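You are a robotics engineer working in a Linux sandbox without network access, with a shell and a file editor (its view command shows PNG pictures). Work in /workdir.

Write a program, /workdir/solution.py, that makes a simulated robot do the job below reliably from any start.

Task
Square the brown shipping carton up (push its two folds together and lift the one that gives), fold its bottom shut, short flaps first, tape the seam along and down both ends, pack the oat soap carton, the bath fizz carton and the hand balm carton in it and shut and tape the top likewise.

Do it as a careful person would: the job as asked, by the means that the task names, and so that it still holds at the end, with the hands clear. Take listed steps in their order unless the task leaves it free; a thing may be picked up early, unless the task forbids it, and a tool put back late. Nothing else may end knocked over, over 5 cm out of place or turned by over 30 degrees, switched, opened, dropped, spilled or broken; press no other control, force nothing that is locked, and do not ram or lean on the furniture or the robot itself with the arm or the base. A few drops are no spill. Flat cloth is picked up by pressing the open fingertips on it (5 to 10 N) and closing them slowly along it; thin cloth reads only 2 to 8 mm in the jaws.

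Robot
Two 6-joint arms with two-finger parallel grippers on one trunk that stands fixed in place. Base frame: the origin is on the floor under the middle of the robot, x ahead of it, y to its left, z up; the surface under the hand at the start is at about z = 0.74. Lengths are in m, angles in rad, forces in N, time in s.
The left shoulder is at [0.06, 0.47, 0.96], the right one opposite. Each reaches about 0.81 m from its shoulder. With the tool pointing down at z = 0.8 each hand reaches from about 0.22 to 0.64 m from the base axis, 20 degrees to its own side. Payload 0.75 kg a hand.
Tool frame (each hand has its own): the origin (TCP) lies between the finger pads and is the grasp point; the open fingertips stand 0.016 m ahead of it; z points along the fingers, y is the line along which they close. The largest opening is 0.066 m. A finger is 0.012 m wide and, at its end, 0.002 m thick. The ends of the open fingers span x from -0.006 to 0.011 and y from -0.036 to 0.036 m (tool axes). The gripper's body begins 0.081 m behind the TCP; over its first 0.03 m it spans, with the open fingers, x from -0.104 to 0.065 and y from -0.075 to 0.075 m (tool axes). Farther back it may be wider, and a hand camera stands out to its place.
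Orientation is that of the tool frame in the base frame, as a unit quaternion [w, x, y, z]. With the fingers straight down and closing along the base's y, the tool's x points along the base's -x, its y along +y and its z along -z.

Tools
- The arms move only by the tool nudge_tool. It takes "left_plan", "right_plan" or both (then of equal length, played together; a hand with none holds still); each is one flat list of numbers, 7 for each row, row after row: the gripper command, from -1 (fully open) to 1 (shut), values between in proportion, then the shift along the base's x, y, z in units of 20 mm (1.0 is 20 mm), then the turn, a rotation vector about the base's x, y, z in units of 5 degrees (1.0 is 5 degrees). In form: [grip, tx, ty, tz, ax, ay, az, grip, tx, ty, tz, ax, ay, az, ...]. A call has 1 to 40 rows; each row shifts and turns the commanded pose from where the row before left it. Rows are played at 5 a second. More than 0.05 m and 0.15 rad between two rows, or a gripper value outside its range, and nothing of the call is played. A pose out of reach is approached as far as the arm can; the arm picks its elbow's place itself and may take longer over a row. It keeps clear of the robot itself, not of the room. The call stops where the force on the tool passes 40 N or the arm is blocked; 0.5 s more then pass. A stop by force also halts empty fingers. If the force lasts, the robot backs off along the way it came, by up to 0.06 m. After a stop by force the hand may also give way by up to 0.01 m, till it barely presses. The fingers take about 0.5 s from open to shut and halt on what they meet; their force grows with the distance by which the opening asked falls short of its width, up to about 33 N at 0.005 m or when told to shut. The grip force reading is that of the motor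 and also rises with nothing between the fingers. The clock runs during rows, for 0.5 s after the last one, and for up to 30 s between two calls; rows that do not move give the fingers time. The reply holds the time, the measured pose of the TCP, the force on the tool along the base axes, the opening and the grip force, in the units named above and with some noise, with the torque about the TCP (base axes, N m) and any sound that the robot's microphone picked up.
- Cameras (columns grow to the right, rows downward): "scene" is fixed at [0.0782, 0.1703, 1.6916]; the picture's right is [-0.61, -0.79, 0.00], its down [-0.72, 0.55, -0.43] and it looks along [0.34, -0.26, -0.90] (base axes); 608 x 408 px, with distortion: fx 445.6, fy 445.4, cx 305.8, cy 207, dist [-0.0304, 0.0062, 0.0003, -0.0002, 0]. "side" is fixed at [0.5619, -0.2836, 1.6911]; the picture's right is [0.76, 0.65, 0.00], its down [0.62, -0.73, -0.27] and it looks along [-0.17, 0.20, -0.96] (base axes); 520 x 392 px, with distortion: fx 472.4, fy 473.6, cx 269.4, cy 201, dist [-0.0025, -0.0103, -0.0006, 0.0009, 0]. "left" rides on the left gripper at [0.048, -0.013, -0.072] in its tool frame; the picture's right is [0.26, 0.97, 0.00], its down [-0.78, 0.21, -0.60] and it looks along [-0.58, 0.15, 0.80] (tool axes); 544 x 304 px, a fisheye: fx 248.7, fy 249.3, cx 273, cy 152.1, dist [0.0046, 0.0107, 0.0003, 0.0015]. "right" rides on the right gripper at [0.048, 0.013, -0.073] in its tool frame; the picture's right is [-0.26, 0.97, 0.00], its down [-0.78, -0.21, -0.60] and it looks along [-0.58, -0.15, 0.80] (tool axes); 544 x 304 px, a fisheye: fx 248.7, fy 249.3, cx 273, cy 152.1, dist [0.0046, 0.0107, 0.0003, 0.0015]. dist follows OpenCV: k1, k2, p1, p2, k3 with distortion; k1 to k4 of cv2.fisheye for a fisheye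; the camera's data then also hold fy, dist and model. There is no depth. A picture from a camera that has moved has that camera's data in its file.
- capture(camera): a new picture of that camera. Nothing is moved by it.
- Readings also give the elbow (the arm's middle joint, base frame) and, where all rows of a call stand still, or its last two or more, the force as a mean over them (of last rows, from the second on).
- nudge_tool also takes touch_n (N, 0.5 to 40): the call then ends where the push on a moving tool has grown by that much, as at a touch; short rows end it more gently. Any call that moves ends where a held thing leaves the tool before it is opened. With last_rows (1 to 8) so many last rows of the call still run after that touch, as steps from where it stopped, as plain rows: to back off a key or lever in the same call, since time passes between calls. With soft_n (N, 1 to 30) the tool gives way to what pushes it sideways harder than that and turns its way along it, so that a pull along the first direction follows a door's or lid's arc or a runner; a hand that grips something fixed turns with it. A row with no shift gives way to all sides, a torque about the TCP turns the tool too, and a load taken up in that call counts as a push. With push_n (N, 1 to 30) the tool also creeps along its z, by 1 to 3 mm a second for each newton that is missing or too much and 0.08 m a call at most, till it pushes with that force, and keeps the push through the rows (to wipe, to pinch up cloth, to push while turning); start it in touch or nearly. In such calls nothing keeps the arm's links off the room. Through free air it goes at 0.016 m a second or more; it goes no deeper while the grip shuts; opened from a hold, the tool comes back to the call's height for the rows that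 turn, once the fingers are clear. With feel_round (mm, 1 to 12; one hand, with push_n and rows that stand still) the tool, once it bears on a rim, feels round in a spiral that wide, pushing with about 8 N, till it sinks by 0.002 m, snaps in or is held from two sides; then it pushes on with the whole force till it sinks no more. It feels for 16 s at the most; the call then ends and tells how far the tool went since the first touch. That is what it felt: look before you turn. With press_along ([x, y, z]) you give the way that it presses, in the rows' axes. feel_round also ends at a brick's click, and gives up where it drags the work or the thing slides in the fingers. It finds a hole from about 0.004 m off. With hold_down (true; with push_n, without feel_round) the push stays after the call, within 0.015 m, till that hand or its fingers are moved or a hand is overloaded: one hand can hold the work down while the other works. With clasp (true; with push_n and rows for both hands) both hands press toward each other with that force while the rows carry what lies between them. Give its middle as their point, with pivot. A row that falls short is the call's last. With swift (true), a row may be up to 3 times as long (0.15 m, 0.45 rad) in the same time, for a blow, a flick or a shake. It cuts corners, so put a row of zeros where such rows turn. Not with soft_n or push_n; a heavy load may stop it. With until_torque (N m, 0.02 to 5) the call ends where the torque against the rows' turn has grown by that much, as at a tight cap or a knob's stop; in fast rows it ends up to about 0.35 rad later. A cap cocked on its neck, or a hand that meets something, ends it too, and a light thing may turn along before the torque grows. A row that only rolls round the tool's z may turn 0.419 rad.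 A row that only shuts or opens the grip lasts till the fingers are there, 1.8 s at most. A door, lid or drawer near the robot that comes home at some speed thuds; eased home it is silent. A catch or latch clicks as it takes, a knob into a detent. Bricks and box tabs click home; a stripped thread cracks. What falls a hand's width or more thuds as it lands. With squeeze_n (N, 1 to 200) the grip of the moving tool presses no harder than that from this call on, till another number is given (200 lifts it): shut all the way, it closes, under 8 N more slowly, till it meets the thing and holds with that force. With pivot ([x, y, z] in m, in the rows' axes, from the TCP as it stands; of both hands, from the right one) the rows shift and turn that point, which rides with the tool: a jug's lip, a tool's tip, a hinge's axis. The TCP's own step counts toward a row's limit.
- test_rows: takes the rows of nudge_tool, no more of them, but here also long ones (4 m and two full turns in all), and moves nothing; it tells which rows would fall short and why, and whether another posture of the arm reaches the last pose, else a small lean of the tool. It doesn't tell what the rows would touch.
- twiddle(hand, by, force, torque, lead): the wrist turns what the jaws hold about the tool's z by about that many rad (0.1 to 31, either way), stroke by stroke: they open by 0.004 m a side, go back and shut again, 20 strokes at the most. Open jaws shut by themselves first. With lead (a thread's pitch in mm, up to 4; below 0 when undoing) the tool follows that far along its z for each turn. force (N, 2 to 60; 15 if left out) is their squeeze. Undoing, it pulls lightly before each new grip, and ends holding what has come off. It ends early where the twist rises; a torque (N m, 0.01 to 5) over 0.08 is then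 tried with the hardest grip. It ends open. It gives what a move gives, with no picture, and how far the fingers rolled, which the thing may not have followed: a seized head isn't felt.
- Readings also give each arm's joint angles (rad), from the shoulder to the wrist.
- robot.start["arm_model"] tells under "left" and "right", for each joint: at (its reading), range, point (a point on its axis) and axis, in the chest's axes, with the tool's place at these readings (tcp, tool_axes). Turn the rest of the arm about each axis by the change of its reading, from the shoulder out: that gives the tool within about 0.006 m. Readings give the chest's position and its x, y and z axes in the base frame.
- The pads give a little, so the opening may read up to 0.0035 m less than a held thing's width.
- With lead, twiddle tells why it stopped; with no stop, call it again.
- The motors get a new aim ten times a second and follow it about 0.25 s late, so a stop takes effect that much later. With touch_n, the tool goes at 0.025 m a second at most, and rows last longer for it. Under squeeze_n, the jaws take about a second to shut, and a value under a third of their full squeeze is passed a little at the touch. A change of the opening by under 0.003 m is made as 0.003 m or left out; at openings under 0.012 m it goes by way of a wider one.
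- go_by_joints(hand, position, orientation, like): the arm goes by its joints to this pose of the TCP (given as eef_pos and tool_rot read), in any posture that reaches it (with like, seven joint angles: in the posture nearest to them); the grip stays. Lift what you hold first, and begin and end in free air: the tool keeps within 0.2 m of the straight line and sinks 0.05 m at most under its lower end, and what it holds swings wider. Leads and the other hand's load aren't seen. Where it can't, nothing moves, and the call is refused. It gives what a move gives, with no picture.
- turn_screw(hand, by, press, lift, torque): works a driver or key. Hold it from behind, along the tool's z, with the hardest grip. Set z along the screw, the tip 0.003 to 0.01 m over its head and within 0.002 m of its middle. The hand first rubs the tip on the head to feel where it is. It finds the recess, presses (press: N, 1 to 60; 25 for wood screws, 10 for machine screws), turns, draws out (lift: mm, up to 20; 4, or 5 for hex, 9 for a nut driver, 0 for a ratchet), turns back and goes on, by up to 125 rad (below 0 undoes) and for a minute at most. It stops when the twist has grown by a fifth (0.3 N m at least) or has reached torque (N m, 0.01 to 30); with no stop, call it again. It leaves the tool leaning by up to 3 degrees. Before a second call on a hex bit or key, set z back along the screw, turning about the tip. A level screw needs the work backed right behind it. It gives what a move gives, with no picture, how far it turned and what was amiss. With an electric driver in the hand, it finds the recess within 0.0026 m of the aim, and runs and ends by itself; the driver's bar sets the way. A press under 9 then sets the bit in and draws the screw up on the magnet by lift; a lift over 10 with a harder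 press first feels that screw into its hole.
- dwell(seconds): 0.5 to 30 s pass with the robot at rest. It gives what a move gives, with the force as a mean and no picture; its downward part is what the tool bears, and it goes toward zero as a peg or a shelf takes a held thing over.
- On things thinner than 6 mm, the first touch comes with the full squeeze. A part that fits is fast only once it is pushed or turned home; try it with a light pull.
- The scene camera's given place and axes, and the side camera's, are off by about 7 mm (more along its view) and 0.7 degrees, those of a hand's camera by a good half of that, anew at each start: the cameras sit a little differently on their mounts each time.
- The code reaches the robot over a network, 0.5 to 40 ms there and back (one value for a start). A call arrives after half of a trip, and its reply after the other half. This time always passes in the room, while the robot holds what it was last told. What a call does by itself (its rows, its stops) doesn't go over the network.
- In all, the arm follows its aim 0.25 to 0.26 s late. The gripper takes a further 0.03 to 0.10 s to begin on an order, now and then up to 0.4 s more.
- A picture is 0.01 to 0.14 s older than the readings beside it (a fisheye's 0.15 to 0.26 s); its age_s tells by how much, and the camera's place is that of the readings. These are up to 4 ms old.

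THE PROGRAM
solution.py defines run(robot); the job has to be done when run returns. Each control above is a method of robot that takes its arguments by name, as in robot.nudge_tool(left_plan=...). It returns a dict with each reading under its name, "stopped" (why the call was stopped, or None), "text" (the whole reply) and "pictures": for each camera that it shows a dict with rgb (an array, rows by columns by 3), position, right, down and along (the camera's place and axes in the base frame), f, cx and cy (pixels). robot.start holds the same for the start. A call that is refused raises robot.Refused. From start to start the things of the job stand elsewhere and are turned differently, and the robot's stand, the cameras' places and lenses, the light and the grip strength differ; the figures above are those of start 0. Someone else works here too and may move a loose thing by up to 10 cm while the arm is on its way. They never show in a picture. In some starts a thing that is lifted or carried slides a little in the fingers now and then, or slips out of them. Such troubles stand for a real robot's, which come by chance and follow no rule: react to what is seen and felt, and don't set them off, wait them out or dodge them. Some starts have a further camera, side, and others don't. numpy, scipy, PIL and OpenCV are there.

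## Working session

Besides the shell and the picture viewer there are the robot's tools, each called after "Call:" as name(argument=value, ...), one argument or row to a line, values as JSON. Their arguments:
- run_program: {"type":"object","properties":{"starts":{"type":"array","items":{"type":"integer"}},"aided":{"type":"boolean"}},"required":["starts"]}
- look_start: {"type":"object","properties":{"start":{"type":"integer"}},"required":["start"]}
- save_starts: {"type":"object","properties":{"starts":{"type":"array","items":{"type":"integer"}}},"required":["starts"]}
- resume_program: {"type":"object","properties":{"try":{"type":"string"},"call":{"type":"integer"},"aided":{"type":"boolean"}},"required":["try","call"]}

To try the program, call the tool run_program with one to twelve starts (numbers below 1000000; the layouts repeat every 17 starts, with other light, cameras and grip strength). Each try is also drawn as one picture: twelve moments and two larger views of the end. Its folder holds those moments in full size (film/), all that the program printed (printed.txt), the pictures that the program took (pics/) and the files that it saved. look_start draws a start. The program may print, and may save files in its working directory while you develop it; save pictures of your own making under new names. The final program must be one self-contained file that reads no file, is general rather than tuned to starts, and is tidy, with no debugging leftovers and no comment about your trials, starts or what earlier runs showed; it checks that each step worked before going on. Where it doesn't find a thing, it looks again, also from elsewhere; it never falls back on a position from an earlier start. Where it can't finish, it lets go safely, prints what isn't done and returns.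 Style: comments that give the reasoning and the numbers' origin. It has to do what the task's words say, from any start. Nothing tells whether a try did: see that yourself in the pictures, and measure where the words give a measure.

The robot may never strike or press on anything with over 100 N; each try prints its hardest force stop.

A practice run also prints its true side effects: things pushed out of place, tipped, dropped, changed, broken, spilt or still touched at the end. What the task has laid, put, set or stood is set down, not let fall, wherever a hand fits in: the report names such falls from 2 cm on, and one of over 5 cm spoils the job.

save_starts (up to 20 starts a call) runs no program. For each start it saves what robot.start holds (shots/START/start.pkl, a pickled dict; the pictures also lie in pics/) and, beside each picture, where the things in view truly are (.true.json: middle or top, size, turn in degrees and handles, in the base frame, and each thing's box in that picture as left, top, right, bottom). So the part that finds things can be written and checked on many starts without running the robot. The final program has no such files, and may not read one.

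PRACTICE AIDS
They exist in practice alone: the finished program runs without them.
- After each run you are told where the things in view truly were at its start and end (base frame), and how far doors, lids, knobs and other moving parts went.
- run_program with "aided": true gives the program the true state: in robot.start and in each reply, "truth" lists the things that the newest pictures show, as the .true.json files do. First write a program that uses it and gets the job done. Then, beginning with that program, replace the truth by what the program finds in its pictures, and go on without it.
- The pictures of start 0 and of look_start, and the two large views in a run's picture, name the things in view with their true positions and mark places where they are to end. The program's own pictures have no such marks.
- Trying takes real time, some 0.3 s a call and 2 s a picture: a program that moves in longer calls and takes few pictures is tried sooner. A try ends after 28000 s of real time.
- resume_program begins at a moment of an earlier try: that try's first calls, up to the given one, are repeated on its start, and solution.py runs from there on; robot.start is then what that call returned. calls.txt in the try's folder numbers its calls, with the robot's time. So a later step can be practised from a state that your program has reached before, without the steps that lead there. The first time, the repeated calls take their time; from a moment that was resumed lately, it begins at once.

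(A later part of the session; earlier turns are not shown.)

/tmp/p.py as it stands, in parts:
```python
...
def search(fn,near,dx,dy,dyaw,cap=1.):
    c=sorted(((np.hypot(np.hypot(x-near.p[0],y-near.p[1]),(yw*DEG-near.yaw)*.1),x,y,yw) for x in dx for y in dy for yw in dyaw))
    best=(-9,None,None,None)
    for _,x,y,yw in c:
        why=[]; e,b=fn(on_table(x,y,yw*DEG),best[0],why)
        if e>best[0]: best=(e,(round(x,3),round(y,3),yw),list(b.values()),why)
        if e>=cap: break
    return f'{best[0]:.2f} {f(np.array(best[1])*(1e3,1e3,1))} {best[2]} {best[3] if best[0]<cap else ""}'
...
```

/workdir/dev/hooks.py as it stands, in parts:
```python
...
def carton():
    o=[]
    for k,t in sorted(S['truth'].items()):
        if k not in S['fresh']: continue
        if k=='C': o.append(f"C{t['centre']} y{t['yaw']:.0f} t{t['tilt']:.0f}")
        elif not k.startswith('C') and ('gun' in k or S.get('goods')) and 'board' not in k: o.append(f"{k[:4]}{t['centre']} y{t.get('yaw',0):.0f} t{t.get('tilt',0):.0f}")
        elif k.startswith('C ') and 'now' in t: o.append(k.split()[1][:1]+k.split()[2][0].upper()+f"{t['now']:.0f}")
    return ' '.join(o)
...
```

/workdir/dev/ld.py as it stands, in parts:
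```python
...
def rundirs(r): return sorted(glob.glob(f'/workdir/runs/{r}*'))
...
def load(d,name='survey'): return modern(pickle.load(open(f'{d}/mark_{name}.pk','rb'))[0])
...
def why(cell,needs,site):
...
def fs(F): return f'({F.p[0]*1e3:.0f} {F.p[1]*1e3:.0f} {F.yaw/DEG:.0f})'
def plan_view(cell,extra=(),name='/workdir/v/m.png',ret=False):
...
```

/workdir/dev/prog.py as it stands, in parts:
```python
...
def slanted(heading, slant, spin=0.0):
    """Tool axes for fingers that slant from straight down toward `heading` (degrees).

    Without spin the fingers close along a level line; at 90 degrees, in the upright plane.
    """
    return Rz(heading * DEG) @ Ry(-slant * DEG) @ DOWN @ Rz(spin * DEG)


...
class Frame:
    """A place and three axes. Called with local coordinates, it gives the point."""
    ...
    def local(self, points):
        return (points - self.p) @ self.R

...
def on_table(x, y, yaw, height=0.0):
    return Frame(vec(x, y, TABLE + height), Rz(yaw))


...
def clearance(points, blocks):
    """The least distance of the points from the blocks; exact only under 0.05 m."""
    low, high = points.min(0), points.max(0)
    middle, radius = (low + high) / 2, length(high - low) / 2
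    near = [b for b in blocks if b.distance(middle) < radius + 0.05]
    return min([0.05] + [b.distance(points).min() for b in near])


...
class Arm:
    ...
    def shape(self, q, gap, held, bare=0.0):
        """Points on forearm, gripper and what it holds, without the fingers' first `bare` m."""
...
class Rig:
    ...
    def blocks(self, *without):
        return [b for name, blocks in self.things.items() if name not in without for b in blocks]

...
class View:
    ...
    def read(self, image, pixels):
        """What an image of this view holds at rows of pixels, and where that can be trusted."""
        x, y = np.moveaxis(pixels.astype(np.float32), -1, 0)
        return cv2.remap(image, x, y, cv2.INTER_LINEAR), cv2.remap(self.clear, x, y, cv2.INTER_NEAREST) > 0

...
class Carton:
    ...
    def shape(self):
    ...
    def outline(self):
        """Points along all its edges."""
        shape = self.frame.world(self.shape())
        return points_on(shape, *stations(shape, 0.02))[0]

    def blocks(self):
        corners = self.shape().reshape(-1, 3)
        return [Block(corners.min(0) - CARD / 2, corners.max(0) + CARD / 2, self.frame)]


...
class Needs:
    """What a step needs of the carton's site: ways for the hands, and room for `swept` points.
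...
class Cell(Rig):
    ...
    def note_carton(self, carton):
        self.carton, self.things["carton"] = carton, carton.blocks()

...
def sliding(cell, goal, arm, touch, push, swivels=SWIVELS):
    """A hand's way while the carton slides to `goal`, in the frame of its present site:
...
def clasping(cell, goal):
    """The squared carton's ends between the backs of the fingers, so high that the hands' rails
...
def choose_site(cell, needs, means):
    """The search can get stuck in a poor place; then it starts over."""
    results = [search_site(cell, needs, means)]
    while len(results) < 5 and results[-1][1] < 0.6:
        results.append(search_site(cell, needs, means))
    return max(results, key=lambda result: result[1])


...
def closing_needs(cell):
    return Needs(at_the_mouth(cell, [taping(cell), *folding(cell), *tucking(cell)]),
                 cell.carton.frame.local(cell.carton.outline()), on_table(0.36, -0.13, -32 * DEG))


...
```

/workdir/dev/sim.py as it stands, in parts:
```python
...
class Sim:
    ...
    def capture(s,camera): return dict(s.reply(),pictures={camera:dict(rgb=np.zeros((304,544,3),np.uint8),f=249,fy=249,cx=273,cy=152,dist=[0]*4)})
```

```bash
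cd /workdir && python3 - <<'E'
import cv2,numpy as np
R='runs/113_start191/pics/'
n=['199_left','203_right','208_left','210_right','231_left','234_right','243_left','245_right','268_left','271_right','276_right','282_right']
ims=[]
for k in n:
    im=cv2.imread(R+k+'.png'); cv2.putText(im,k,(4,16),0,.55,(0,255,255),1); ims.append(cv2.resize(im,None,fx=.75,fy=.75,interpolation=cv2.INTER_AREA))
cv2.imwrite('v/m.png',np.vstack([np.hstack(ims[i:i+4]) for i in (0,4,8)]))
E
grep -E "fold|tuck:|find |confirm|^      " runs/114_start191/log.txt | cut -c1-190 | sed -n 1,200p | awk '/tuck:/{next}{print}' | tail -52
```

```text
   confirm flat found 0.73 off [0.4 -1.5] 0.5 truth [-0 -4] -0.0
   find flat n2 (0.06,) found 0.73 at [460 -199] -85.6 off [1 2] -1.1 truth [-0 -3] 0.4 h-0.9 skew 0.0 flaps [0 0 0 0] 0.5s
   confirm flat found 0.73 off [1.1 -0.1] 0.2 truth [1 -3] 0.6
   find lying n2 (0.06,) found 0.71 at [465 -198] -86.2 off [-1 5] -0.8 truth [-1 -2] -0.2 h0.6 skew -1.1 flaps [0 0 0 0] 0.3s
   confirm lying found 0.77 off [0.0 0.5] -0.0 truth [-1 -2] -0.2
   find bottom up n2 (0.06,) found 0.69 at [443 -200] -85.4 off [-0 1] 0.8 truth [-1 -3] 0.6 h0.3 skew 1.3 flaps [0 0 0 0] 0.5s
   confirm bottom up found 0.72 off [0.5 -1.3] 0.6 truth [-1 -4] 1.2
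   find bottom up n2 (0.06,) found 0.80 at [367 -149] -34.6 off [0 -2] 0.9 truth [6 -4] 0.4 h-0.3 skew 8.1 flaps [0 0 0 0] 0.3s
   confirm bottom up found 0.73 off [0.8 0.6] 0.5 truth [7 -3] 0.9
   find bottom up n2 (0.06,) found 0.62 at [372 -150] -33.9 off [4 0] 0.2 truth [-1 -2] 0.1 h-1.0 skew 0.7 flaps [87 88 0 0] 0.3s
   confirm bottom up found 0.80 off [-0.9 -0.2] -0.1 truth [-2 -2] -0.1
#213 nu fold:1852 t297 l[0.421 -0.075 0.961] e[-1 -0 -11][1 1 -0] F[5 -5 1] w0 | r[0.320 -0.224 0.972] e[0 1 0][-0 -0 0] F[0 -0 1] w66 
      214 C [2 2] 0 t90 bT1 fT1 lT0 lW90 rT-0 R [-1 -90 55] [0 -0 1] L [-1 90 44] [7 -1 1]
#215 nu fold:1853 t298 l[0.421 -0.075 0.977] e[-1 -1 5][-0 -0 -0] F[4 -4 1] w0 
      216 C [2 2] 0 t90 bT1 fT1 lT0 lW90 rT-0 R [-1 -90 55] [1 0 0] L [-1 90 60] [5 -1 1]
#217 nu fold:1853 t299 l[0.424 -0.074 0.981] e[2 1 9][-1 -0 0] F[-4 3 -1] w0 
      218 C [2 2] 0 t90 bT1 fT1 lT0 lW90 rT-0 R [-1 -90 55] [-0 -1 1] L [1 93 64] [-5 1 -1]
#219 nu fold:1855 t302 l[0.412 -0.093 0.977] e[3 1 6][-0 0 0] F[-1 8 -1] w0 | r[0.333 -0.207 0.970] e[-1 -0 -1][-0 0 0] F[-6 -6 1] w66 
      220 C [2 6] 0 t90 bT1 fT1 lT0 lW89 rT-0 R [-0 -68 53] [-1 -8 1] L [2 70 60] [-6 6 -1]
#221 nu fold:1857 t303 l[0.412 -0.094 0.969] e[3 0 -3][-0 -0 1] F[8 -1 4] w0 
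      222 C [2 6] 0 t90 bT1 fT1 lT0 lW89 rT-0 R [-1 -68 54] [-0 -8 2] L [3 70 52] [8 4 4]
#223 nu fold:1855 t304 l[0.412 -0.099 0.967] e[10 6 -0][-0 -0 1] F[2 7 3] w0 | r[0.339 -0.195 0.966] e[-1 0 -1][-0 -0 0] F[-4 -7 1] w66 
      224 C [2 6] 0 t90 bT1 fT1 lT0 lW88 rT-0 R [-1 -55 49] [1 -8 1] L [5 65 50] [-3 7 3]
#225 nu fold:1857 t306 l[0.405 -0.103 0.964] e[3 2 -3][0 0 0] F[5 6 2] w0 
      226 C [3 6] -1 t90 bT1 fT1 lT0 lW89 rT-0 R [-2 -55 49] [-0 -9 1] L [1 58 47] [1 7 2]
#227 nu fold:1855 t307 l[0.396 -0.115 0.954] e[3 3 -3][0 0 0] F[2 7 3] w0 | r[0.347 -0.182 0.954] e[-2 -0 -3][-0 0 0] F[-4 -6 4] w66 
      228 C [3 5] -1 t90 bT0 fT2 lT0 lW89 rT-0 R [-2 -40 37] [0 -8 4] L [1 43 37] [-2 7 3]
#229 nu fold:1857 t309 l[0.395 -0.115 0.953] e[2 3 -3][1 0 0] F[1 9 0] w0 | r[0.349 -0.182 0.956] e[-1 1 -1][-0 0 0] F[-6 -6 1] w66 
      230 C [3 5] -1 t90 bT0 fT1 lT0 lW90 rT-0 R [-1 -39 39] [-2 -8 1] L [0 42 36] [-5 8 0]
#231 nu fold:1855 t310 l[0.391 -0.125 0.939] e[5 2 -3][1 -0 0] F[4 4 6] w0 | r[0.354 -0.174 0.941] e[-1 -1 -1][-0 0 0] F[-5 -5 4] w66 
      232 C [3 5] -1 t90 bT1 fT2 lT0 lW89 rT-0 R [-1 -29 24] [-2 -7 4] L [3 32 22] [1 6 6]
#233 nu fold:1857 t312 l[0.390 -0.126 0.937] e[4 2 -5][0 -0 0] F[6 -1 4] w0 
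      234 C [3 5] -1 t90 bT1 fT1 lT0 lW89 rT-0 R [-1 -29 24] [0 -7 4] L [2 31 20] [6 3 4]
#235 nu fold:1855 t313 l[0.388 -0.128 0.923] e[4 4 0][0 0 0] F[2 4 6] w0 | r[0.358 -0.169 0.923] e[-1 -0 0][0 0 0] F[-3 -4 11] w66 
      236 C [3 6] -1 t90 bT2 fT0 lT0 lW89 rT-0 R [-1 -23 6] [-1 -5 11] L [1 27 6] [-0 4 6]
#237 nu fold:1857 t314 l[0.378 -0.136 0.923] e[-6 -4 -0][0 -0 -0] F[-1 7 4] w0 
      238 C [3 6] -1 t90 bT2 fT0 lT0 lW89 rT-0 R [-1 -23 6] [-1 -4 10] L [-2 15 6] [-5 5 4]
#239 nu fold:1861 t316 l[0.377 -0.136 0.923] e[-7 -4 -0][0 -0 -1] F[2 -6 8] w0 | r[0.352 -0.168 0.924] e[-3 7 5][1 -0 0] F[2 3 5] w43 
      240 C [5 5] -1 t90 bT1 fT1 lT0 lW90 rT-0 R [-6 -26 7] [-1 4 5] L [-3 15 6] [5 -4 8]
#241 nu fold:1862 t317 r[0.351 -0.169 0.923] e[-4 6 4][1 -0 1] F[-2 3 20] w26 
      242 C [7 5] -1 t90 bT1 fT1 lT0 lW90 rT-0 R [-7 -27 6] [-3 2 20] L [-3 15 6] [4 -4 8]
#243 nu fold:1864 t322 l[0.348 -0.123 0.925] e[10 4 2][0 -1 1] F[-0 4 4] w66 
      244 C [7 4] -1 t90 bT0 fT2 lT0 lW91 rT-0 R [-6 -28 6] [-3 -2 23] L [-34 9 8] [-2 3 4]
#245 nu fold:1865 t323 l[0.347 -0.128 0.923] e[9 0 0][1 -0 1] F[-1 7 5] w66 
      246 C [7 4] -1 t90 bT0 fT2 lT0 lW91 rT-0 R [-6 -28 5] [-2 -1 24] L [-33 5 6] [-4 6 5]
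#247 nu fold:1867 t324 l[0.346 -0.126 0.922] e[8 2 4][-1 -0 1] F[6 -8 20] w66 
      248 C [7 4] -1 t90 bT1 fT2 lT0 lW91 rT-0 R [-6 -28 5] [-1 2 19] L [-34 6 5] [9 -3 20]
#250 nu fold:1869 t329 r[0.366 -0.265 1.018] e[-0 -1 1][-0 0 -0] F[0 0 -2] w66 
      251 C [7 5] -1 t90 bT2 fT1 lT0 lW91 rT-0 R [61 -98 101] [0 0 -2] L [-35 8 5] [6 -2 16]
   find bottom up n2 (0.06,) found 0.75 at [379 -150] -34.1 off [7 4] -0.1 truth [-1 -1] 0.9 h-0.3 skew -0.1 flaps [90 90 90 89] 0.5s
DID fold
   find bottom up n2 (0.06,) found 0.71 at [377 -148] -35.0 off [-3 0] -0.9 truth [-3 -2] 0.0 h3.8 skew -2.0 flaps [90 90 90 89] 0.3s
```

View /workdir/v/m.png

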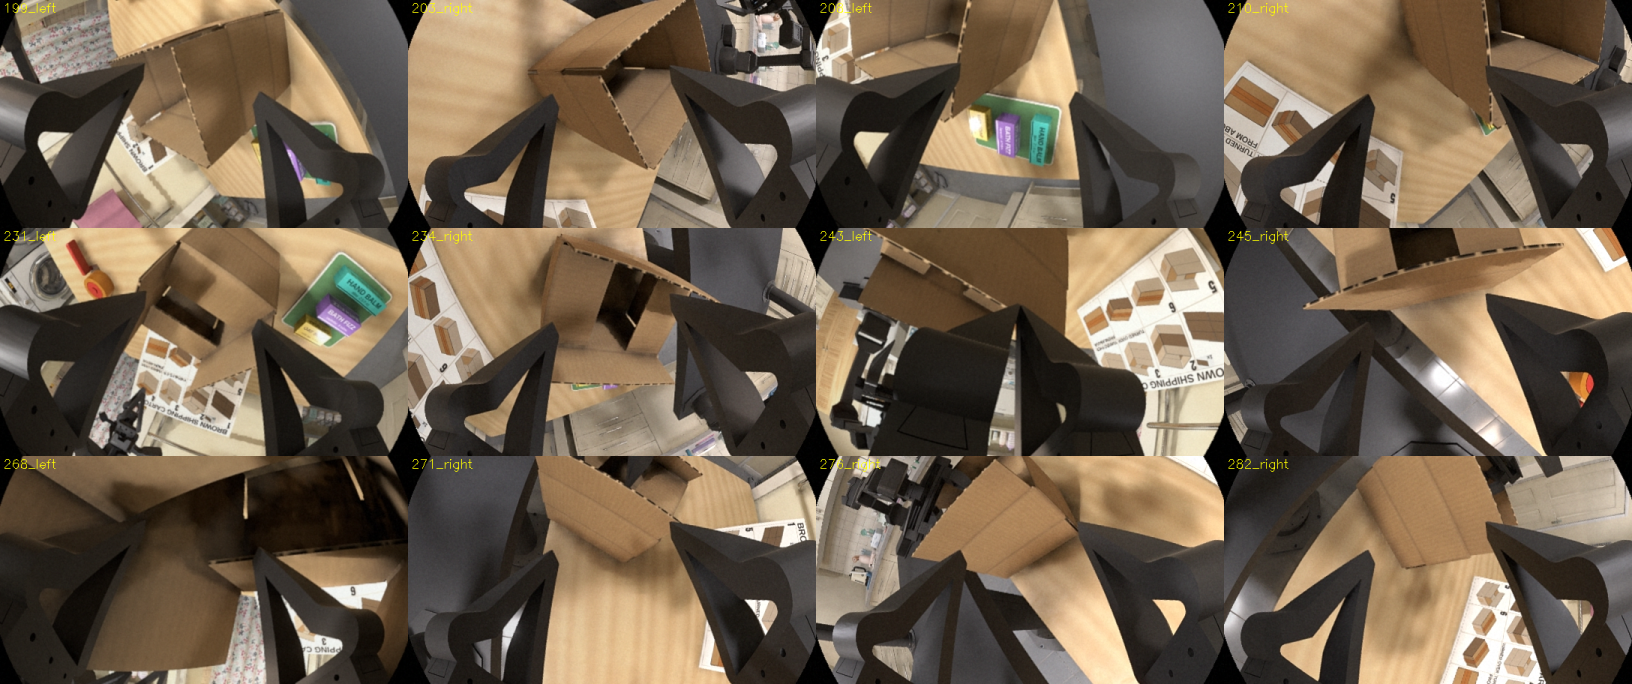

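```bash
cd /workdir && ls runs/114_start191/*.pk; cat > solution.py <<'E'
import numpy as np, cv2
def run(robot):
    s=robot.start
    print('L',s['left_eef_pos'],s['left_wrist_force'],'R',s['right_eef_pos'],s['right_wrist_force'])
    for c in ('scene','left'):
        r=robot.capture(camera=c); cv2.imwrite(c+'.png',r['pictures'][c]['rgb'][...,::-1])
    for t in r['truth']:
        if t['name']=='brown shipping carton' or 'bottom flap' in t['name']: print(t['name'],t['centre'],t.get('yaw'),t.get('now'))
E
cd dev && cat > w191.py <<'E'
from ld import *
d=rundirs('114')[0]
ms=sorted(int(p.split('_')[-1][:-3]) for p in glob.glob(d+'/mark_[0-9]*.pk')); print(ms)
cell=load(d,[m for m in ms if m<213][-1]); print(cell.carton.flaps/DEG,fs(cell.carton.frame))
cell.note_carton(cell.carton.but(frame=on_table(.354,-.087,-21*DEG),flaps=vec(90,90,0,28)*DEG))
here=cell.carton.frame; needs=closing_needs(cell)
print('here',why(cell,needs,here))
for site in on_table(.372,-.15,-34*DEG),on_table(.36,-.11,-21*DEG),here:
    print(fs(site),why(cell,needs,site),'|',why(cell,Needs(clasping(cell,site),needs.swept),here))
t=time.time(); s,e=choose_site(cell,needs,clasping); print(fs(s),e,time.time()-t)
plan_view(cell)
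E
python3 w191.py
```

```text
runs/114_start191/mark_123.pk
runs/114_start191/mark_152.pk
runs/114_start191/mark_203.pk
runs/114_start191/mark_256.pk
runs/114_start191/mark_276.pk
runs/114_start191/mark_315.pk
runs/114_start191/mark_346.pk
runs/114_start191/mark_354.pk
runs/114_start191/mark_69.pk
runs/114_start191/mark_stop.pk
[69, 123, 152, 203, 256, 276, 315, 346, 354]
[87.2331 87.8936  0.      0.    ] (372 -150 -34)
here l1.4q5:-5.7 r4.0q3:-1.0 r0.0-stall:0.2
(372 -150 -34) r4.0q3:-0.0 | r1.0q3:-1.0
(360 -110 -21) l1.3q2:-5.7 r4.0q3:-1.0 r0.0-stall:0.4 | r1.0q3:-1.0
(354 -87 -21) l1.4q5:-5.7 r4.0q3:-1.0 r0.0-stall:0.2 | r1.0q3:-1.0
(355 -88 -25) -1.9591697506303412 37.939181327819824
```

Call:
resume_program(
  try="113_start191",
  call=215,
  aided=true,
)

```text
start 191: the program ran to its end; ended at 309 s after 2 calls; force stops 0; side effects: carton back bottom is still touched; carton front bottom is still touched; picture: runs/115_start191/film.png
truly, at the start (base frame, m): brown shipping carton middle [0.492, -0.207, 0.742], turned -84.0 degrees; oat soap carton middle [0.487, 0.091, 0.764], turned 71.0 degrees; brown shipping carton inside top [0.448, -0.212, 0.818], turned -84.0 degrees; bath fizz carton middle [0.414, 0.132, 0.768], turned 71.0 degrees; hand balm carton middle [0.337, 0.153, 0.765], turned 71.0 degrees; brown shipping carton left bottom flap middle [0.404, -0.181, 0.748], turned to 0.0 degrees (shut 90.0, open 0.0); brown shipping carton front bottom flap middle [0.404, -0.216, 0.742], turned to 0.0 degrees (shut 90.0, open 0.0); brown shipping carton left wall middle [0.489, -0.172, 0.748], turned to 2.0 degrees (shut 90.0, open 0.0); green work board middle [0.414, 0.127, 0.744], turned 71.0 degrees; brown shipping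 carton back bottom flap middle [0.418, -0.365, 0.751], turned to 0.0 degrees (shut 90.0, open 0.0); brown shipping carton right bottom flap middle [0.425, -0.4, 0.744], turned to -0.0 degrees (shut 90.0, open 0.0); brown shipping carton back wall middle [0.507, -0.357, 0.751], turned to 178.0 degrees (shut 90.0, open 0.0); brown shipping carton left top flap middle [0.573, -0.164, 0.748], turned to 0.0 degrees (shut 90.0, open 0.0); brown shipping carton right wall middle [0.51, -0.392, 0.744], turned to 2.0 degrees (shut 90.0, open 0.0); brown shipping carton front top flap middle [0.581, -0.199, 0.742], turned to 0.0 degrees (shut 90.0, open 0.0); brown shipping carton back top flap middle [0.595, -0.348, 0.751], turned to 0.0 degrees (shut 90.0, open 0.0)
truly, at the end (base frame, m): brown shipping carton middle [0.329, -0.214, 0.866], turned -34.0 degrees; oat soap carton middle [0.487, 0.091, 0.764], turned 71.0 degrees; brown shipping carton inside top [0.372, -0.15, 0.911], turned -34.0 degrees; bath fizz carton middle [0.414, 0.132, 0.768], turned 71.0 degrees; hand balm carton middle [0.337, 0.153, 0.765], turned 71.0 degrees; brown shipping carton front bottom flap middle [0.334, -0.207, 0.954], turned to 12.9 degrees (shut 90.0, open 0.0); brown shipping carton back bottom flap middle [0.41, -0.094, 0.954], turned to 14.2 degrees (shut 90.0, open 0.0); brown shipping carton left bottom flap middle [0.311, -0.109, 0.914], turned to 89.5 degrees (shut 90.0, open 0.0); brown shipping carton back wall middle [0.415, -0.086, 0.866], turned to 90.1 degrees (shut 90.0, open 0.0); brown shipping carton right bottom flap middle [0.433, -0.191, 0.912], turned to 91.7 degrees (shut 90.0, open 0.0); brown shipping carton left wall middle [0.279, -0.087, 0.866], turned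 to 89.9 degrees (shut 90.0, open 0.0); brown shipping carton right wall middle [0.465, -0.212, 0.866], turned to 89.9 degrees (shut 90.0, open 0.0); brown shipping carton front top flap middle [0.329, -0.214, 0.778], turned to 0.1 degrees (shut 90.0, open 0.0); brown shipping carton back top flap middle [0.415, -0.087, 0.778], turned to 1.0 degrees (shut 90.0, open 0.0); brown shipping carton left top flap middle [0.279, -0.087, 0.782], turned to 0.0 degrees (shut 90.0, open 0.0); brown shipping carton right top flap middle [0.465, -0.212, 0.782], turned to -0.0 degrees (shut 90.0, open 0.0)
truly, parts that move: brown shipping carton left bottom flap turns from 90 (shut) to 0 (open) degrees: 0 at the start, 0 to 156.6 on the way, 89.5 at the end; brown shipping carton front bottom flap turns from 90 (shut) to 0 (open) degrees: 0 at the start, 0 to 12.9 on the way, 12.9 at the end; brown shipping carton left wall turns from 90 (shut) to 0 (open) degrees: 2 at the start, 2 to 135 on the way, 89.9 at the end; brown shipping carton back bottom flap turns from 90 (shut) to 0 (open) degrees: 0 at the start, 0 to 14.2 on the way, 14.2 at the end; brown shipping carton right bottom flap turns from 90 (shut) to 0 (open) degrees: -0 at the start, -0 to 160.4 on the way, 91.7 at the end; brown shipping carton back wall turns from 90 (shut) to 0 (open) degrees: 178 at the start, 45 to 178 on the way, 90.1 at the end; brown shipping carton left top flap turns from 90 (shut) to 0 (open) degrees: 0 at the start, 0 to 0 on the way, 0 at the end; brown shipping carton right wall turns from 90 (shut) to 0 (open) degrees: 2 at the start, 2 to 135 on the way, 89.9 at the end
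L [0.4081, -0.0909, 0.9978] [-0.6, 9.4, -0.1] R [0.3248, -0.2177, 0.9857] [-4.4, -5.7, 1.1]
brown shipping carton [0.329, -0.214, 0.866] -34.0 None
brown shipping carton front bottom flap [0.334, -0.207, 0.954] None 12.9
brown shipping carton back bottom flap [0.41, -0.094, 0.954] None 14.2
brown shipping carton left bottom flap [0.311, -0.109, 0.914] None 89.5
brown shipping carton right bottom flap [0.433, -0.191, 0.912] None 91.7
```

```bash
cd /workdir && python3 - <<'E'
import cv2,numpy as np
a=cv2.imread('runs/115_start191/left.png'); b=cv2.imread('runs/115_start191/scene.png'); print(a.shape,b.shape)
a=cv2.resize(a,None,fx=1.5,fy=1.5); b=cv2.resize(b,(int(b.shape[1]*a.shape[0]/b.shape[0]),a.shape[0]))
cv2.imwrite('v/m.png',np.hstack([a,b]))
E
sed -n 212,232p runs/113_start191/calls.txt | tr '\n' ';'
```

```text
(304, 544, 3) (408, 608, 3)
212 304.4 s nudge_tool;213 305.5 s nudge_tool;214 306.6 s nudge_tool;215 308.8 s nudge_tool;216 309.9 s nudge_tool;217 311.6 s nudge_tool;218 312.7 s nudge_tool;219 314.4 s nudge_tool;220 315.6 s nudge_tool;221 317.4 s nudge_tool;222 318.5 s nudge_tool;223 320.2 s nudge_tool;224 321.4 s nudge_tool;225 322.9 s nudge_tool;226 324.2 s nudge_tool;227 328.4 s nudge_tool;228 330.1 s nudge_tool;229 331.2 s nudge_tool;230 334.7 s nudge_tool;231 335.8 s nudge_tool;232 335.8 s capture;
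```

View /workdir/v/m.png

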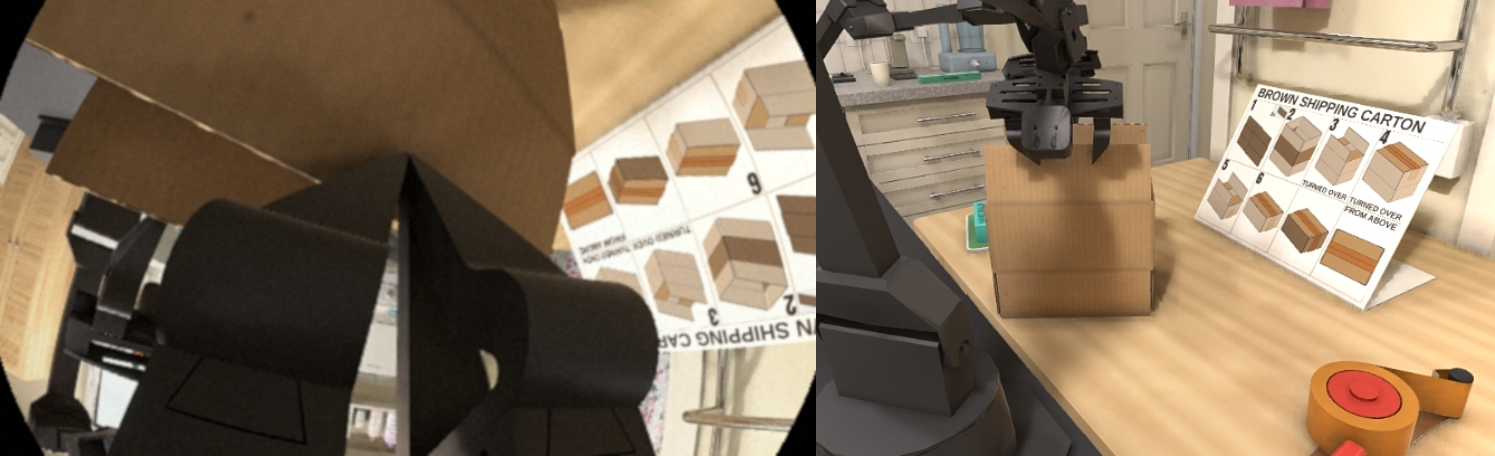

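Call:
resume_program(
  try="113_start191",
  call=216,
  aided=true,
)

```text
start 191: the program ran to its end; ended at 310 s after 2 calls; force stops 0; side effects: carton back bottom is still touched; carton front bottom is still touched; picture: runs/116_start191/film.png
truly, at the start (base frame, m): brown shipping carton middle [0.492, -0.207, 0.742], turned -84.0 degrees; oat soap carton middle [0.487, 0.091, 0.764], turned 71.0 degrees; brown shipping carton inside top [0.448, -0.212, 0.818], turned -84.0 degrees; bath fizz carton middle [0.414, 0.132, 0.768], turned 71.0 degrees; hand balm carton middle [0.337, 0.153, 0.765], turned 71.0 degrees; brown shipping carton left bottom flap middle [0.404, -0.181, 0.748], turned to 0.0 degrees (shut 90.0, open 0.0); brown shipping carton front bottom flap middle [0.404, -0.216, 0.742], turned to 0.0 degrees (shut 90.0, open 0.0); brown shipping carton left wall middle [0.489, -0.172, 0.748], turned to 2.0 degrees (shut 90.0, open 0.0); green work board middle [0.414, 0.127, 0.744], turned 71.0 degrees; brown shipping carton back bottom flap middle [0.418, -0.365, 0.751], turned to 0.0 degrees (shut 90.0, open 0.0); brown shipping carton right bottom flap middle [0.425, -0.4, 0.744], turned to -0.0 degrees (shut 90.0, open 0.0); brown shipping carton back wall middle [0.507, -0.357, 0.751], turned to 178.0 degrees (shut 90.0, open 0.0); brown shipping carton left top flap middle [0.573, -0.164, 0.748], turned to 0.0 degrees (shut 90.0, open 0.0); brown shipping carton right wall middle [0.51, -0.392, 0.744], turned to 2.0 degrees (shut 90.0, open 0.0); brown shipping carton front top flap middle [0.581, -0.199, 0.742], turned to 0.0 degrees (shut 90.0, open 0.0); brown shipping carton back top flap middle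 [0.595, -0.348, 0.751], turned to 0.0 degrees (shut 90.0, open 0.0)
truly, at the end (base frame, m): brown shipping carton middle [0.329, -0.214, 0.866], turned -34.0 degrees; oat soap carton middle [0.487, 0.091, 0.764], turned 71.0 degrees; brown shipping carton inside top [0.372, -0.15, 0.911], turned -34.0 degrees; bath fizz carton middle [0.414, 0.132, 0.768], turned 71.0 degrees; hand balm carton middle [0.337, 0.153, 0.765], turned 71.0 degrees; brown shipping carton front bottom flap middle [0.334, -0.207, 0.954], turned to 13.0 degrees (shut 90.0, open 0.0); brown shipping carton back bottom flap middle [0.409, -0.096, 0.953], turned to 18.0 degrees (shut 90.0, open 0.0); brown shipping carton left bottom flap middle [0.311, -0.109, 0.914], turned to 89.5 degrees (shut 90.0, open 0.0); brown shipping carton back wall middle [0.415, -0.086, 0.866], turned to 90.2 degrees (shut 90.0, open 0.0); brown shipping carton right bottom flap middle [0.433, -0.191, 0.912], turned to 91.7 degrees (shut 90.0, open 0.0); brown shipping carton left wall middle [0.28, -0.087, 0.866], turned to 89.8 degrees (shut 90.0, open 0.0); brown shipping carton right wall middle [0.465, -0.212, 0.866], turned to 89.8 degrees (shut 90.0, open 0.0); brown shipping carton front top flap middle [0.329, -0.214, 0.778], turned to 0.1 degrees (shut 90.0, open 0.0); brown shipping carton back top flap middle [0.415, -0.087, 0.778], turned to 1.0 degrees (shut 90.0, open 0.0); brown shipping carton left top flap middle [0.28, -0.087, 0.782], turned to 0.0 degrees (shut 90.0, open 0.0); brown shipping carton right top flap middle [0.465, -0.213, 0.782], turned to -0.0 degrees (shut 90.0, open 0.0)
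truly, parts that move: brown shipping carton left bottom flap turns from 90 (shut) to 0 (open) degrees: 0 at the start, 0 to 89.5 on the way, 89.5 at the end; brown shipping carton front bottom flap turns from 90 (shut) to 0 (open) degrees: 0 at the start, 0 to 13 on the way, 13 at the end; brown shipping carton left wall turns from 90 (shut) to 0 (open) degrees: 2 at the start, 2 to 89.9 on the way, 89.8 at the end; brown shipping carton back bottom flap turns from 90 (shut) to 0 (open) degrees: 0 at the start, 0 to 18 on the way, 18 at the end; brown shipping carton right bottom flap turns from 90 (shut) to 0 (open) degrees: -0 at the start, -0 to 91.7 on the way, 91.7 at the end; brown shipping carton back wall turns from 90 (shut) to 0 (open) degrees: 178 at the start, 90.1 to 178 on the way, 90.2 at the end; brown shipping carton left top flap turns from 90 (shut) to 0 (open) degrees: 0 at the start, 0 to 0 on the way, 0 at the end; brown shipping carton right wall turns from 90 (shut) to 0 (open) degrees: 2 at the start, 2 to 89.9 on the way, 89.8 at the end
L [0.406, -0.0944, 0.9962] [3.2, 4.6, 3.8] R [0.325, -0.2175, 0.9859] [-4.3, -5.6, 1.1]
brown shipping carton [0.329, -0.214, 0.866] -34.0 None
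brown shipping carton front bottom flap [0.334, -0.207, 0.954] None 13.0
brown shipping carton back bottom flap [0.409, -0.096, 0.953] None 18.0
brown shipping carton left bottom flap [0.311, -0.109, 0.914] None 89.5
brown shipping carton right bottom flap [0.433, -0.191, 0.912] None 91.7
```

```bash
cd /workdir && python3 - <<'E'
import re,glob,numpy as np
out={'bottom':[], 'upright':[]}
for f in sorted(glob.glob('runs/1[01][0-9]_start*/log.txt')+glob.glob('runs/09[0-9]_start*/log.txt')):
    L=open(f).read().split('\n')
    for i,l in enumerate(L):
        if l=='DID fold':
            m=re.search(r'find (\w+).* off \[(\S+) (\S+)\] (\S+)',L[i-1])
            fl=[x for x in L[max(0,i-60):i] if ' fold:' in x and ' | ' in x]
            e=[re.findall(r' e\[(\S+) (\S+) (\S+)\]',x) for x in fl[:4]]
            if m: out[m[1]].append((f[5:17],int(m[2]),int(m[3]),float(m[4]),[ (int(a[0][2]),int(a[1][2])) for a in e]))
for k,v in out.items():
    a=np.array([x[1:4] for x in v]); print(k,len(a),a.mean(0).round(1),a.std(0).round(1),np.percentile(a[:,1],[0,5,25,50,75,95,100]))
    for x in sorted(v,key=lambda x:-abs(x[2]))[:7]: print('  ',x)
E
grep -h "long flap is not\|closing its bottom: cannot find" runs/{09,10,11}*/printed.txt | sed 's/\[.*\] //' | sort | uniq -c; grep -n "def slanted" -A8 src/*.py | cut -d- -f3-; grep -n "class Carton" -A75 src/50_things.py | cut -d- -f2- | cut -c1-170
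```

```text
bottom 61 [ 0.5 -0.1  0. ] [3.8 3.2 0.9] [-8. -4. -2.  0.  2.  4. 13.]
   ('106_start157', 4, 13, -0.3, [(-5, 0), (9, 0), (-3, -2), (-2, -2)])
   ('092_start129', -5, -8, 1.8, [(5, 0), (-1, -1), (-1, -1), (-3, -4)])
   ('110_start188', 2, 7, 0.5, [(-5, 0), (9, -1), (0, -3), (-1, -3)])
   ('106_start158', -1, 6, -0.0, [(-9, 0), (4, -2), (0, -4), (-4, 1)])
   ('110_start183', -1, -5, 0.2, [(3, 0), (0, 0), (0, -1), (-1, -2)])
   ('110_start183', -2, -5, 0.2, [(2, 0), (-1, -1), (-1, -1), (-1, 0)])
   ('092_start118', 7, -4, 3.6, [(3, -1), (0, 1), (0, 0), (1, 0)])
upright 54 [-0.5 -0.9 -0.3] [ 5.8 10.7  0.4] [-77.    -3.35   0.     0.     1.     4.     8.  ]
   ('106_start158', 3, -77, -0.4, [(1, 0), (-5, -2), (-3, 1), (6, 2)])
   ('106_start157', -5, 8, -0.5, [(2, -1), (2, 0), (1, -3), (0, -3)])
   ('092_start119', -2, 5, -0.7, [(5, -1), (-7, -2), (4, 1), (4, 1)])
   ('106_start163', 3, -5, 0.3, [(2, 0), (1, 0), (0, 0), (-2, 1)])
   ('092_start123', -2, 4, -0.4, [(1, 1), (1, -2), (1, 0), (0, 1)])
   ('106_start163', -2, -4, -0.5, [(2, -1), (-1, -2), (0, 2), (1, -1)])
   ('110_start186', 1, 4, -0.6, [(1, -1), (1, 0), (1, 1), (0, -1)])
      6 Trouble while closing its bottom: cannot find the carton
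      1 Trouble while closing its bottom: cannot find the tape gun
      1 Trouble while closing its top: a long flap is not down
src/10_geometry.py:76:def slanted(heading, slant, spin=0.0):
    """Tool axes for fingers that slant from straight down toward `heading` (degrees).

    Without spin the fingers close along a level line; at 90 degrees, in the upright plane.
    """
    return Rz(heading * DEG) @ Ry(-slant * DEG) @ DOWN @ Rz(spin * DEG)


@dataclass(frozen=True)
43:class Carton:
    """Where the carton is and how far the work on it has got."""

    frame: Frame
    posture: str = "flat"  # then "lying" (squared), "bottom up" and "upright"; or one of FALLEN
    flaps: np.ndarray = field(default_factory=OPEN.copy)  # those at its upper end
    skew: float = 0.0      # how far its end walls, going up or toward +v, lean toward +u
    taped: bool = False    # at its upper end, so that no flap shows

    def but(self, **changes):
        return replace(self, **changes)

    @property
    def lies(self):
        return self.posture in ("lying", *FALLEN)

    @property
    def rim(self):
        """Height of the upper long flaps' hinges; bottom up, it stands on its top flaps."""
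        return DEPTH + (FLAP if self.posture == "bottom up" else CARD)

    @property
    def mouth(self):
        return self.frame @ Frame(self.rim * Z, np.eye(3))

    @property
    def bottom(self):
        """The frame of its bottom, once that is shut; z points outward."""
        v, z, turn = {"bottom up": (0, self.rim, 0), "upright": (0, CARD, 180), "bottom near": (-DEPTH / 2, HALF_WIDTH, 90),
                      "bottom far": (DEPTH / 2, HALF_WIDTH, -90)}[self.posture]
        return self.frame @ Frame(vec(0, v, z), Rx(turn * DEG))

    def shape(self):
        if self.posture == "flat":
            return flat_shape()
        leaning = np.array([X, Rz(-self.skew) @ Y, Z])
        if self.taped:
            size = vec(2 * END, 2 * HALF_WIDTH + CARD, self.rim + CARD / 2)
            return cuboid(size, size * Z / 2) @ leaning
        shape = tube_shape(SHUT if self.posture == "bottom near" else self.flaps,
                           SHUT if self.posture in ("bottom far", "upright") else OPEN)
        if self.lies:
            return (shape + HALF_WIDTH * Y) @ leaning @ Rx(90 * DEG).T + CARD / 2 * Z
        return shape @ leaning + (self.rim - DEPTH / 2) * Z

    def outline(self):
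        """Points along all its edges."""
        shape = self.frame.world(self.shape())
        return points_on(shape, *stations(shape, 0.02))[0]

    def blocks(self):
        corners = self.shape().reshape(-1, 3)
        return [Block(corners.min(0) - CARD / 2, corners.max(0) + CARD / 2, self.frame)]


def fit_carton(views, guess, spread):
    """The carton as the views show it, the share of its edges found, the doubt about its place,
    and its height error. `spread` is how far off the guess may be."""
    def carton_at(x, y, yaw, height, skew, *flaps):
        return guess.but(frame=on_table(x, y, yaw, height), skew=skew, flaps=flaps * np.sign(guess.flaps))

    def shape_at(*numbers):
        carton = carton_at(*numbers)
        return carton.frame.world(carton.shape())

    (x, y, yaw, height, *angles), found, doubt = fit(
        shape_at, (*guess.frame.p[:2], guess.frame.yaw, 0, guess.skew, *guess.flaps),
        (spread, spread, 5 * spread, 0.003, 10 * spread, *[6 * DEG] * 4), tones(views), (16, 12, 8, 5, 3, 2.5))
    return carton_at(x, y, yaw, 0, *angles), found, doubt[:2].max(), height


def find_carton(views, expected, reach=0.12, turn=36 * DEG):
    """The carton near where it is expected, the share of its edges found, and its height error."""
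    yaws = expected.frame.yaw + np.arange(-turn, turn + DEG, 3 * DEG)
    carton, found, doubt, height = max((fit_carton(views, expected.but(frame=on_table(*place)), 0.01) for place
                                        in likely_places(expected.shape(), views, expected.frame.p, reach, yaws)),
```

```bash
cd /workdir/dev && nproc && cat > fmap.py <<'E'
from ld import *
from multiprocessing import Pool
def flanking(cell, goal):
    carton = cell.carton
    height = max(0.096, carton.shape()[..., 2].max() - 0.1)
    slant = 46 if cell.sealed else 35
    return [sliding(cell, goal, arm, Aim(vec(0,0,height) - arm.side * (HALF_WIDTH+CARD/2) * Y, slanted(90 * arm.side, slant, 90 * arm.side)),
                    7 * arm.side * Y, (*SWIVELS,36,-36)) for arm in cell.arms]
def job(a):
    which,du,dv,dy=a
    cell=load(rundirs('114')[0],203)
    if which: cell.sealed=['bottom up']; cell.note_carton(cell.carton.but(posture='upright'))
    site=on_table(.365,-.15,-34*DEG); here=site@Frame(vec(du,dv,0),Rz(dy*DEG)); cell.note_carton(cell.carton.but(frame=here))
    sw=here.local(cell.carton.outline())
    if clearance(cell.carton.outline(),cell.blocks('table','carton'))<0: return a,None
    return a,[why(cell,Needs(m(cell,site),sw[:1]*0+vec(0,0,.1)),here).split(' ')[0] for m in (clasping,flanking)]
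if __name__=='__main__':
    A=[(w,du,dv,dy) for w in (0,1) for dy in (0,14) for dv in (.1,.05,0,-.05,-.1) for du in (-.08,-.04,0,.04,.08)]
    R=dict(Pool(8).map(job,A))
    for w in (0,1):
      for dy in (0,14):
        print('posture',w,'yaw',dy)
        for dv in (.1,.05,0,-.05,-.1):
            print(f'{dv:5.2f}',' | '.join(f"{'-':^29}" if R[w,du,dv,dy] is None else ' '.join(f'{x[:14]:14}' for x in R[w,du,dv,dy]) for du in (-.08,-.04,0,.04,.08)))
E
time python3 fmap.py
```

```text
2
posture 0 yaw 0
 0.10               -               |               -               | r1.0q3:-1.0    ok             | r1.0q3:-1.0    l0.0q3:0.9     | r1.0q3:-1.0    l0.0q3:-1.0   
 0.05 ok             ok             | ok             ok             | ok             ok             | r1.0q3:-1.0    l0.0q3:0.3     | r1.0q3:-1.0    l0.0q3:-1.0   
 0.00               -               | ok             ok             | ok             ok             | ok             l0.0q3:-1.0    | r1.0q3:0.6     l0.0q3:-1.0   
-0.05               -               |               -               | ok             ok             | ok             l0.0q3:-1.0    | ok             l0.0q3:-1.0   
-0.10               -               |               -               |               -               | ok             l0.0q3:-1.0    | l0.0q3:-1.0    l0.0q3:-1.0   
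posture 0 yaw 14
 0.10 r1.0q3:-1.0    ok             | r1.0q3:-1.0    ok             | r1.0q3:-1.0    ok             | r1.0q3:-1.0    ok             | r1.0q3:-1.0    ok            
 0.05 ok             ok             | r1.0q3:-1.0    ok             | r1.0q3:-1.0    ok             | r1.0q3:-1.0    ok             | r1.0q3:-1.0    ok            
 0.00               -               | ok             ok             | r1.0q3:0.9     ok             | r1.0q3:-1.0    ok             | r1.0q3:-1.0    l0.0q3:-1.0   
-0.05               -               |               -               | ok             ok             | ok             ok             | r1.0q3:-1.0    l0.0q3:-1.0   
-0.10               -               |               -               |               -               | l0.0q3:-1.0    l0.0q3:-1.0    | l0.0q3:-1.0    l0.0q3:-1.0   
posture 1 yaw 0
 0.10               -               |               -               |               -               | r1.0q3:-1.0    ok             | r1.0q3:-1.0    l0.2q2:0.7    
 0.05 l0.5-platf:0.5 ok             | l0.1-platf:0.5 ok             | l0.11-platf:0. ok             | l0.1q5:0.5     ok             | r1.0q3:-1.0    l0.4q2:0.5    
 0.00               -               | l0.4-platf:0.5 ok             | l0.11-platf:0. ok             | l0.11-platf:0. ok             | l0.11-platf:0. l0.0q3:-0.5   
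-0.05               -               |               -               | l0.1-platf:0.5 ok             | l0.11-platf:0. ok             | l0.11-platf:0. l0.0q3:-1.0   
-0.10               -               |               -               |               -               | l0.1-platf:0.5 l0.2q2:0.3     | l0.11-platf:0. l0.0q3:-1.0   
posture 1 yaw 14
 0.10               -               | r1.0q3:-1.0    ok             | r1.0q3:-1.0    ok             | r1.0q3:-1.0    ok             | r1.0q3:-1.0    ok            
 0.05 l0.1-platf:0.4 ok             | l0.11-platf:0. ok             | r1.0q3:-1.0    ok             | r1.0q3:-1.0    ok             | r1.0q3:-1.0    ok            
 0.00               -               | l0.1-platf:0.4 ok             | l0.6-platf:0.5 ok             | r1.0q3:-1.0    ok             | r1.0q3:-1.0    ok            
-0.05               -               |               -               | l0.1-platf:0.4 ok             | l0.1-platf:0.5 ok             | r1.0q3:0.4     l0.2q2:1.0    
-0.10               -               |               -               |               -               | l0.1-platf:0.5 ok             | l0.5-platf:0.5 l0.4q2:-0.1   
real	0m5.426s
user	0m9.265s
sys	0m0.209s
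```

```bash
cd /workdir && grep -n "bring(" -B3 -A4 src/62_squaring.py src/68_packing.py | cut -c1-190; cat dev/ed.py; grep -n "    def move" -A62 src/20_arm.py | cut -d- -f2- | cut -c1-170
```

```text
src/62_squaring.py-68-    left, right = cell.arms
src/62_squaring.py-69-    needs, flat = squaring_needs(cell), cell.carton.posture == "flat"
src/62_squaring.py-70-    if not flat:
src/62_squaring.py:71:        bring(cell, needs, least=0.05)
src/62_squaring.py:72:    elif not bring(cell, needs, dragging, least=0.55) and not bring(cell, needs, steering, least=0.4):
src/62_squaring.py-73-        # It has to be turned, which takes both hands, but lies out of their reach.
src/62_squaring.py:74:        bring(cell, Needs(steering(cell, cell.carton.frame), Carton(BASE).outline(), needs.usual), dragging)
src/62_squaring.py:75:        bring(cell, needs, steering)
src/62_squaring.py-76-    stance = stand_by(cell, *needs.ways)
src/62_squaring.py-77-    if flat:
src/62_squaring.py-78-        prise_open(cell, stance)
src/62_squaring.py-79-        opened = 20 * DEG
--
src/62_squaring.py-137-
src/62_squaring.py-138-
src/62_squaring.py-139-def roll(cell):
src/62_squaring.py:140:    bring(cell, rolling(cell))
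src/62_squaring.py-141-    stance = stand_by(cell, *rolling(cell).ways)
src/62_squaring.py-142-    ways = rolling(cell).ways
src/62_squaring.py-143-    carry(cell, stance, ways, [4, 6, 8])
src/62_squaring.py-144-    frame = stance.site @ Frame((ways[0].aims[-3].tip + ways[1].aims[-3].tip) / 2 * (1, 1, 0), np.eye(3))
--
src/68_packing.py-130-    ready = cell.ease(needs, cell.carton.frame) > 0.4  # the pack itself may lie on the spot
src/68_packing.py-131-    cell.things[name] = [good]
src/68_packing.py-132-    if not ready:
src/68_packing.py:133:        bring(cell, needs)
src/68_packing.py-134-    for scatter in np.linspace(0, 1, 150):
src/68_packing.py-135-        x, y, yaw = scatter * cell.random.normal(size=3) * (0.04, 0.04, 25 * DEG)
src/68_packing.py-136-        spot = cell.carton.frame @ STAGING @ Frame(vec(x, y, good.half[2]), Rz(yaw))
src/68_packing.py-137-        ease, *choice = staging(cell, name, good.frame, spot)
--
src/68_packing.py-216-    if handy and cell.judge(stowing, cell.carton.frame)[0] > 0.15:
src/68_packing.py-217-        stow(cell, name, fetching, stowing, site)
src/68_packing.py-218-    elif handy:
src/68_packing.py:219:        bring(cell, packing_needs(cell))
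src/68_packing.py-220-    elif relay > 0:
src/68_packing.py-221-        stage(cell, name, fetching)
src/68_packing.py-222-    else:
src/68_packing.py-223-        draw_out(cell, name, fetching)
def sub(path,old,new,n=1):
    path='/workdir/src/'+path if not path.startswith('/') else path
    s=open(path).read(); assert s.count(old)>=1,(path,old); assert n!=1 or s.count(old)==1,(path,old,s.count(old)); open(path,'w').write(s.replace(old,new))
def between(path,a,b,new):
    """replace from the start of a up to the start of b"""
    path='/workdir/src/'+path if not path.startswith('/') else path
    s=open(path).read(); assert s.count(a)==1,(a,s.count(a)); i=s.index(a); j=s.index(b,i) if b else len(s); open(path,'w').write(s[:i]+new+s[j:])
295:    def move(self, ways, step=0.02, turn=5 * DEG, rest=1, **options):
        """Lead one hand or both through aims, {arm: aim or list of aims}, in straight lines.

        A row takes 0.2 s, so `step` and `turn` set the speed; `rest` rows stand still at the end.
        """
        ways = {arm: [arm.aim] + listed(way) for arm, way in ways.items()}
        rows = []
        for legs in zip(*(zip(way, way[1:]) for way in ways.values())):
            count = 1 + int(max(max(length(b.tip - a.tip) / step, length(turn_of(b.R @ a.R.T)) / turn,
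                                    length(b.push - a.push) / 3) for a, b in legs) - 1e-6)
            rows += [[a.toward(b, (k + 1) / count) for a, b in legs] for k in range(count)]
        rows += rows[-1:] * rest
        while rows:
            plans, sent = {arm: [] for arm in ways}, []
            while rows and len(sent) < 34:  # a call takes 40 rows at the most
                sent += self.add_row(plans, rows[0]) * [rows.pop(0)]
            stopped = self.call("nudge_tool", **{a.name + "_plan": p for a, p in plans.items()}, **options)["stopped"]
            if stopped:
                for arm in self.arms:
                    if arm.busy:  # the stop has taken its force off as well
                        self.move({arm: arm.aim}, rest=0)
                # The robot also stops when a flap that was only pinched leaves the fingers.
                if "held thing" not in stopped:
                    raise Trouble(stopped)
                row = re.search(r"row (\d+)", stopped)
                rows[:0] = sent[int(row[1]):] if row else []

    @staticmethod
    def add_row(plans, aims):
        """Add a row for each hand, in nudge_tool's units. Returns into how many it had to be cut."""
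        steps = []
        for arm, aim in zip(plans, aims):
            before = arm.ordered
            after = arm.order(aim)[1]
            steps.append((tcp_of(after) - tcp_of(before), turn_of(after.R @ before.R.T)))
        count = 1 + int(max(max(length(shift) / 0.045, length(turn) / 0.14) for shift, turn in steps))
        for plan, aim, (shift, turn) in zip(plans.values(), aims, steps):
            grip = np.clip(1 - 2 * aim.gap / WIDEST, -1, 1)
            plan += [float(n) for n in (grip, *shift / count / 0.02, *turn / count / (5 * DEG))] * count
        return count

    def trim(self, *arms, tries=2, within=0.0015, only=None, at_most=0.025):
        """Correct the orders by what the hands still miss; `only` along one direction or two."""
        for _ in range(tries):
            todo = []
            for arm in arms:
                miss = arm.miss if only is None else np.r_[np.atleast_2d(only) @ arm.miss[:3] @ np.atleast_2d(only), 0, 0, 0]
                if length(miss[:3]) > at_most:
                    raise Trouble(f"something holds the {arm.name} hand back")
                if length(miss[:3]) > within or length(miss[3:]) > 1 * DEG:
                    arm.bias = arm.bias + miss
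                    todo.append(arm)
            if not todo:
                return
            self.move({arm: arm.aim for arm in todo}, rest=2)

    def bear(self, arm, normal, tries=3):
        """In contact the surface decides where the tips are. Move the order along its normal
        to there, so that the hand presses with just the force of its aim."""
        for _ in range(tries):
            if abs(arm.miss[:3] @ normal) > 0.012:
                raise Trouble(f"the {arm.name} hand does not bear on what it should")
            beyond = -(arm.miss + arm.bias)[:3] @ normal
```

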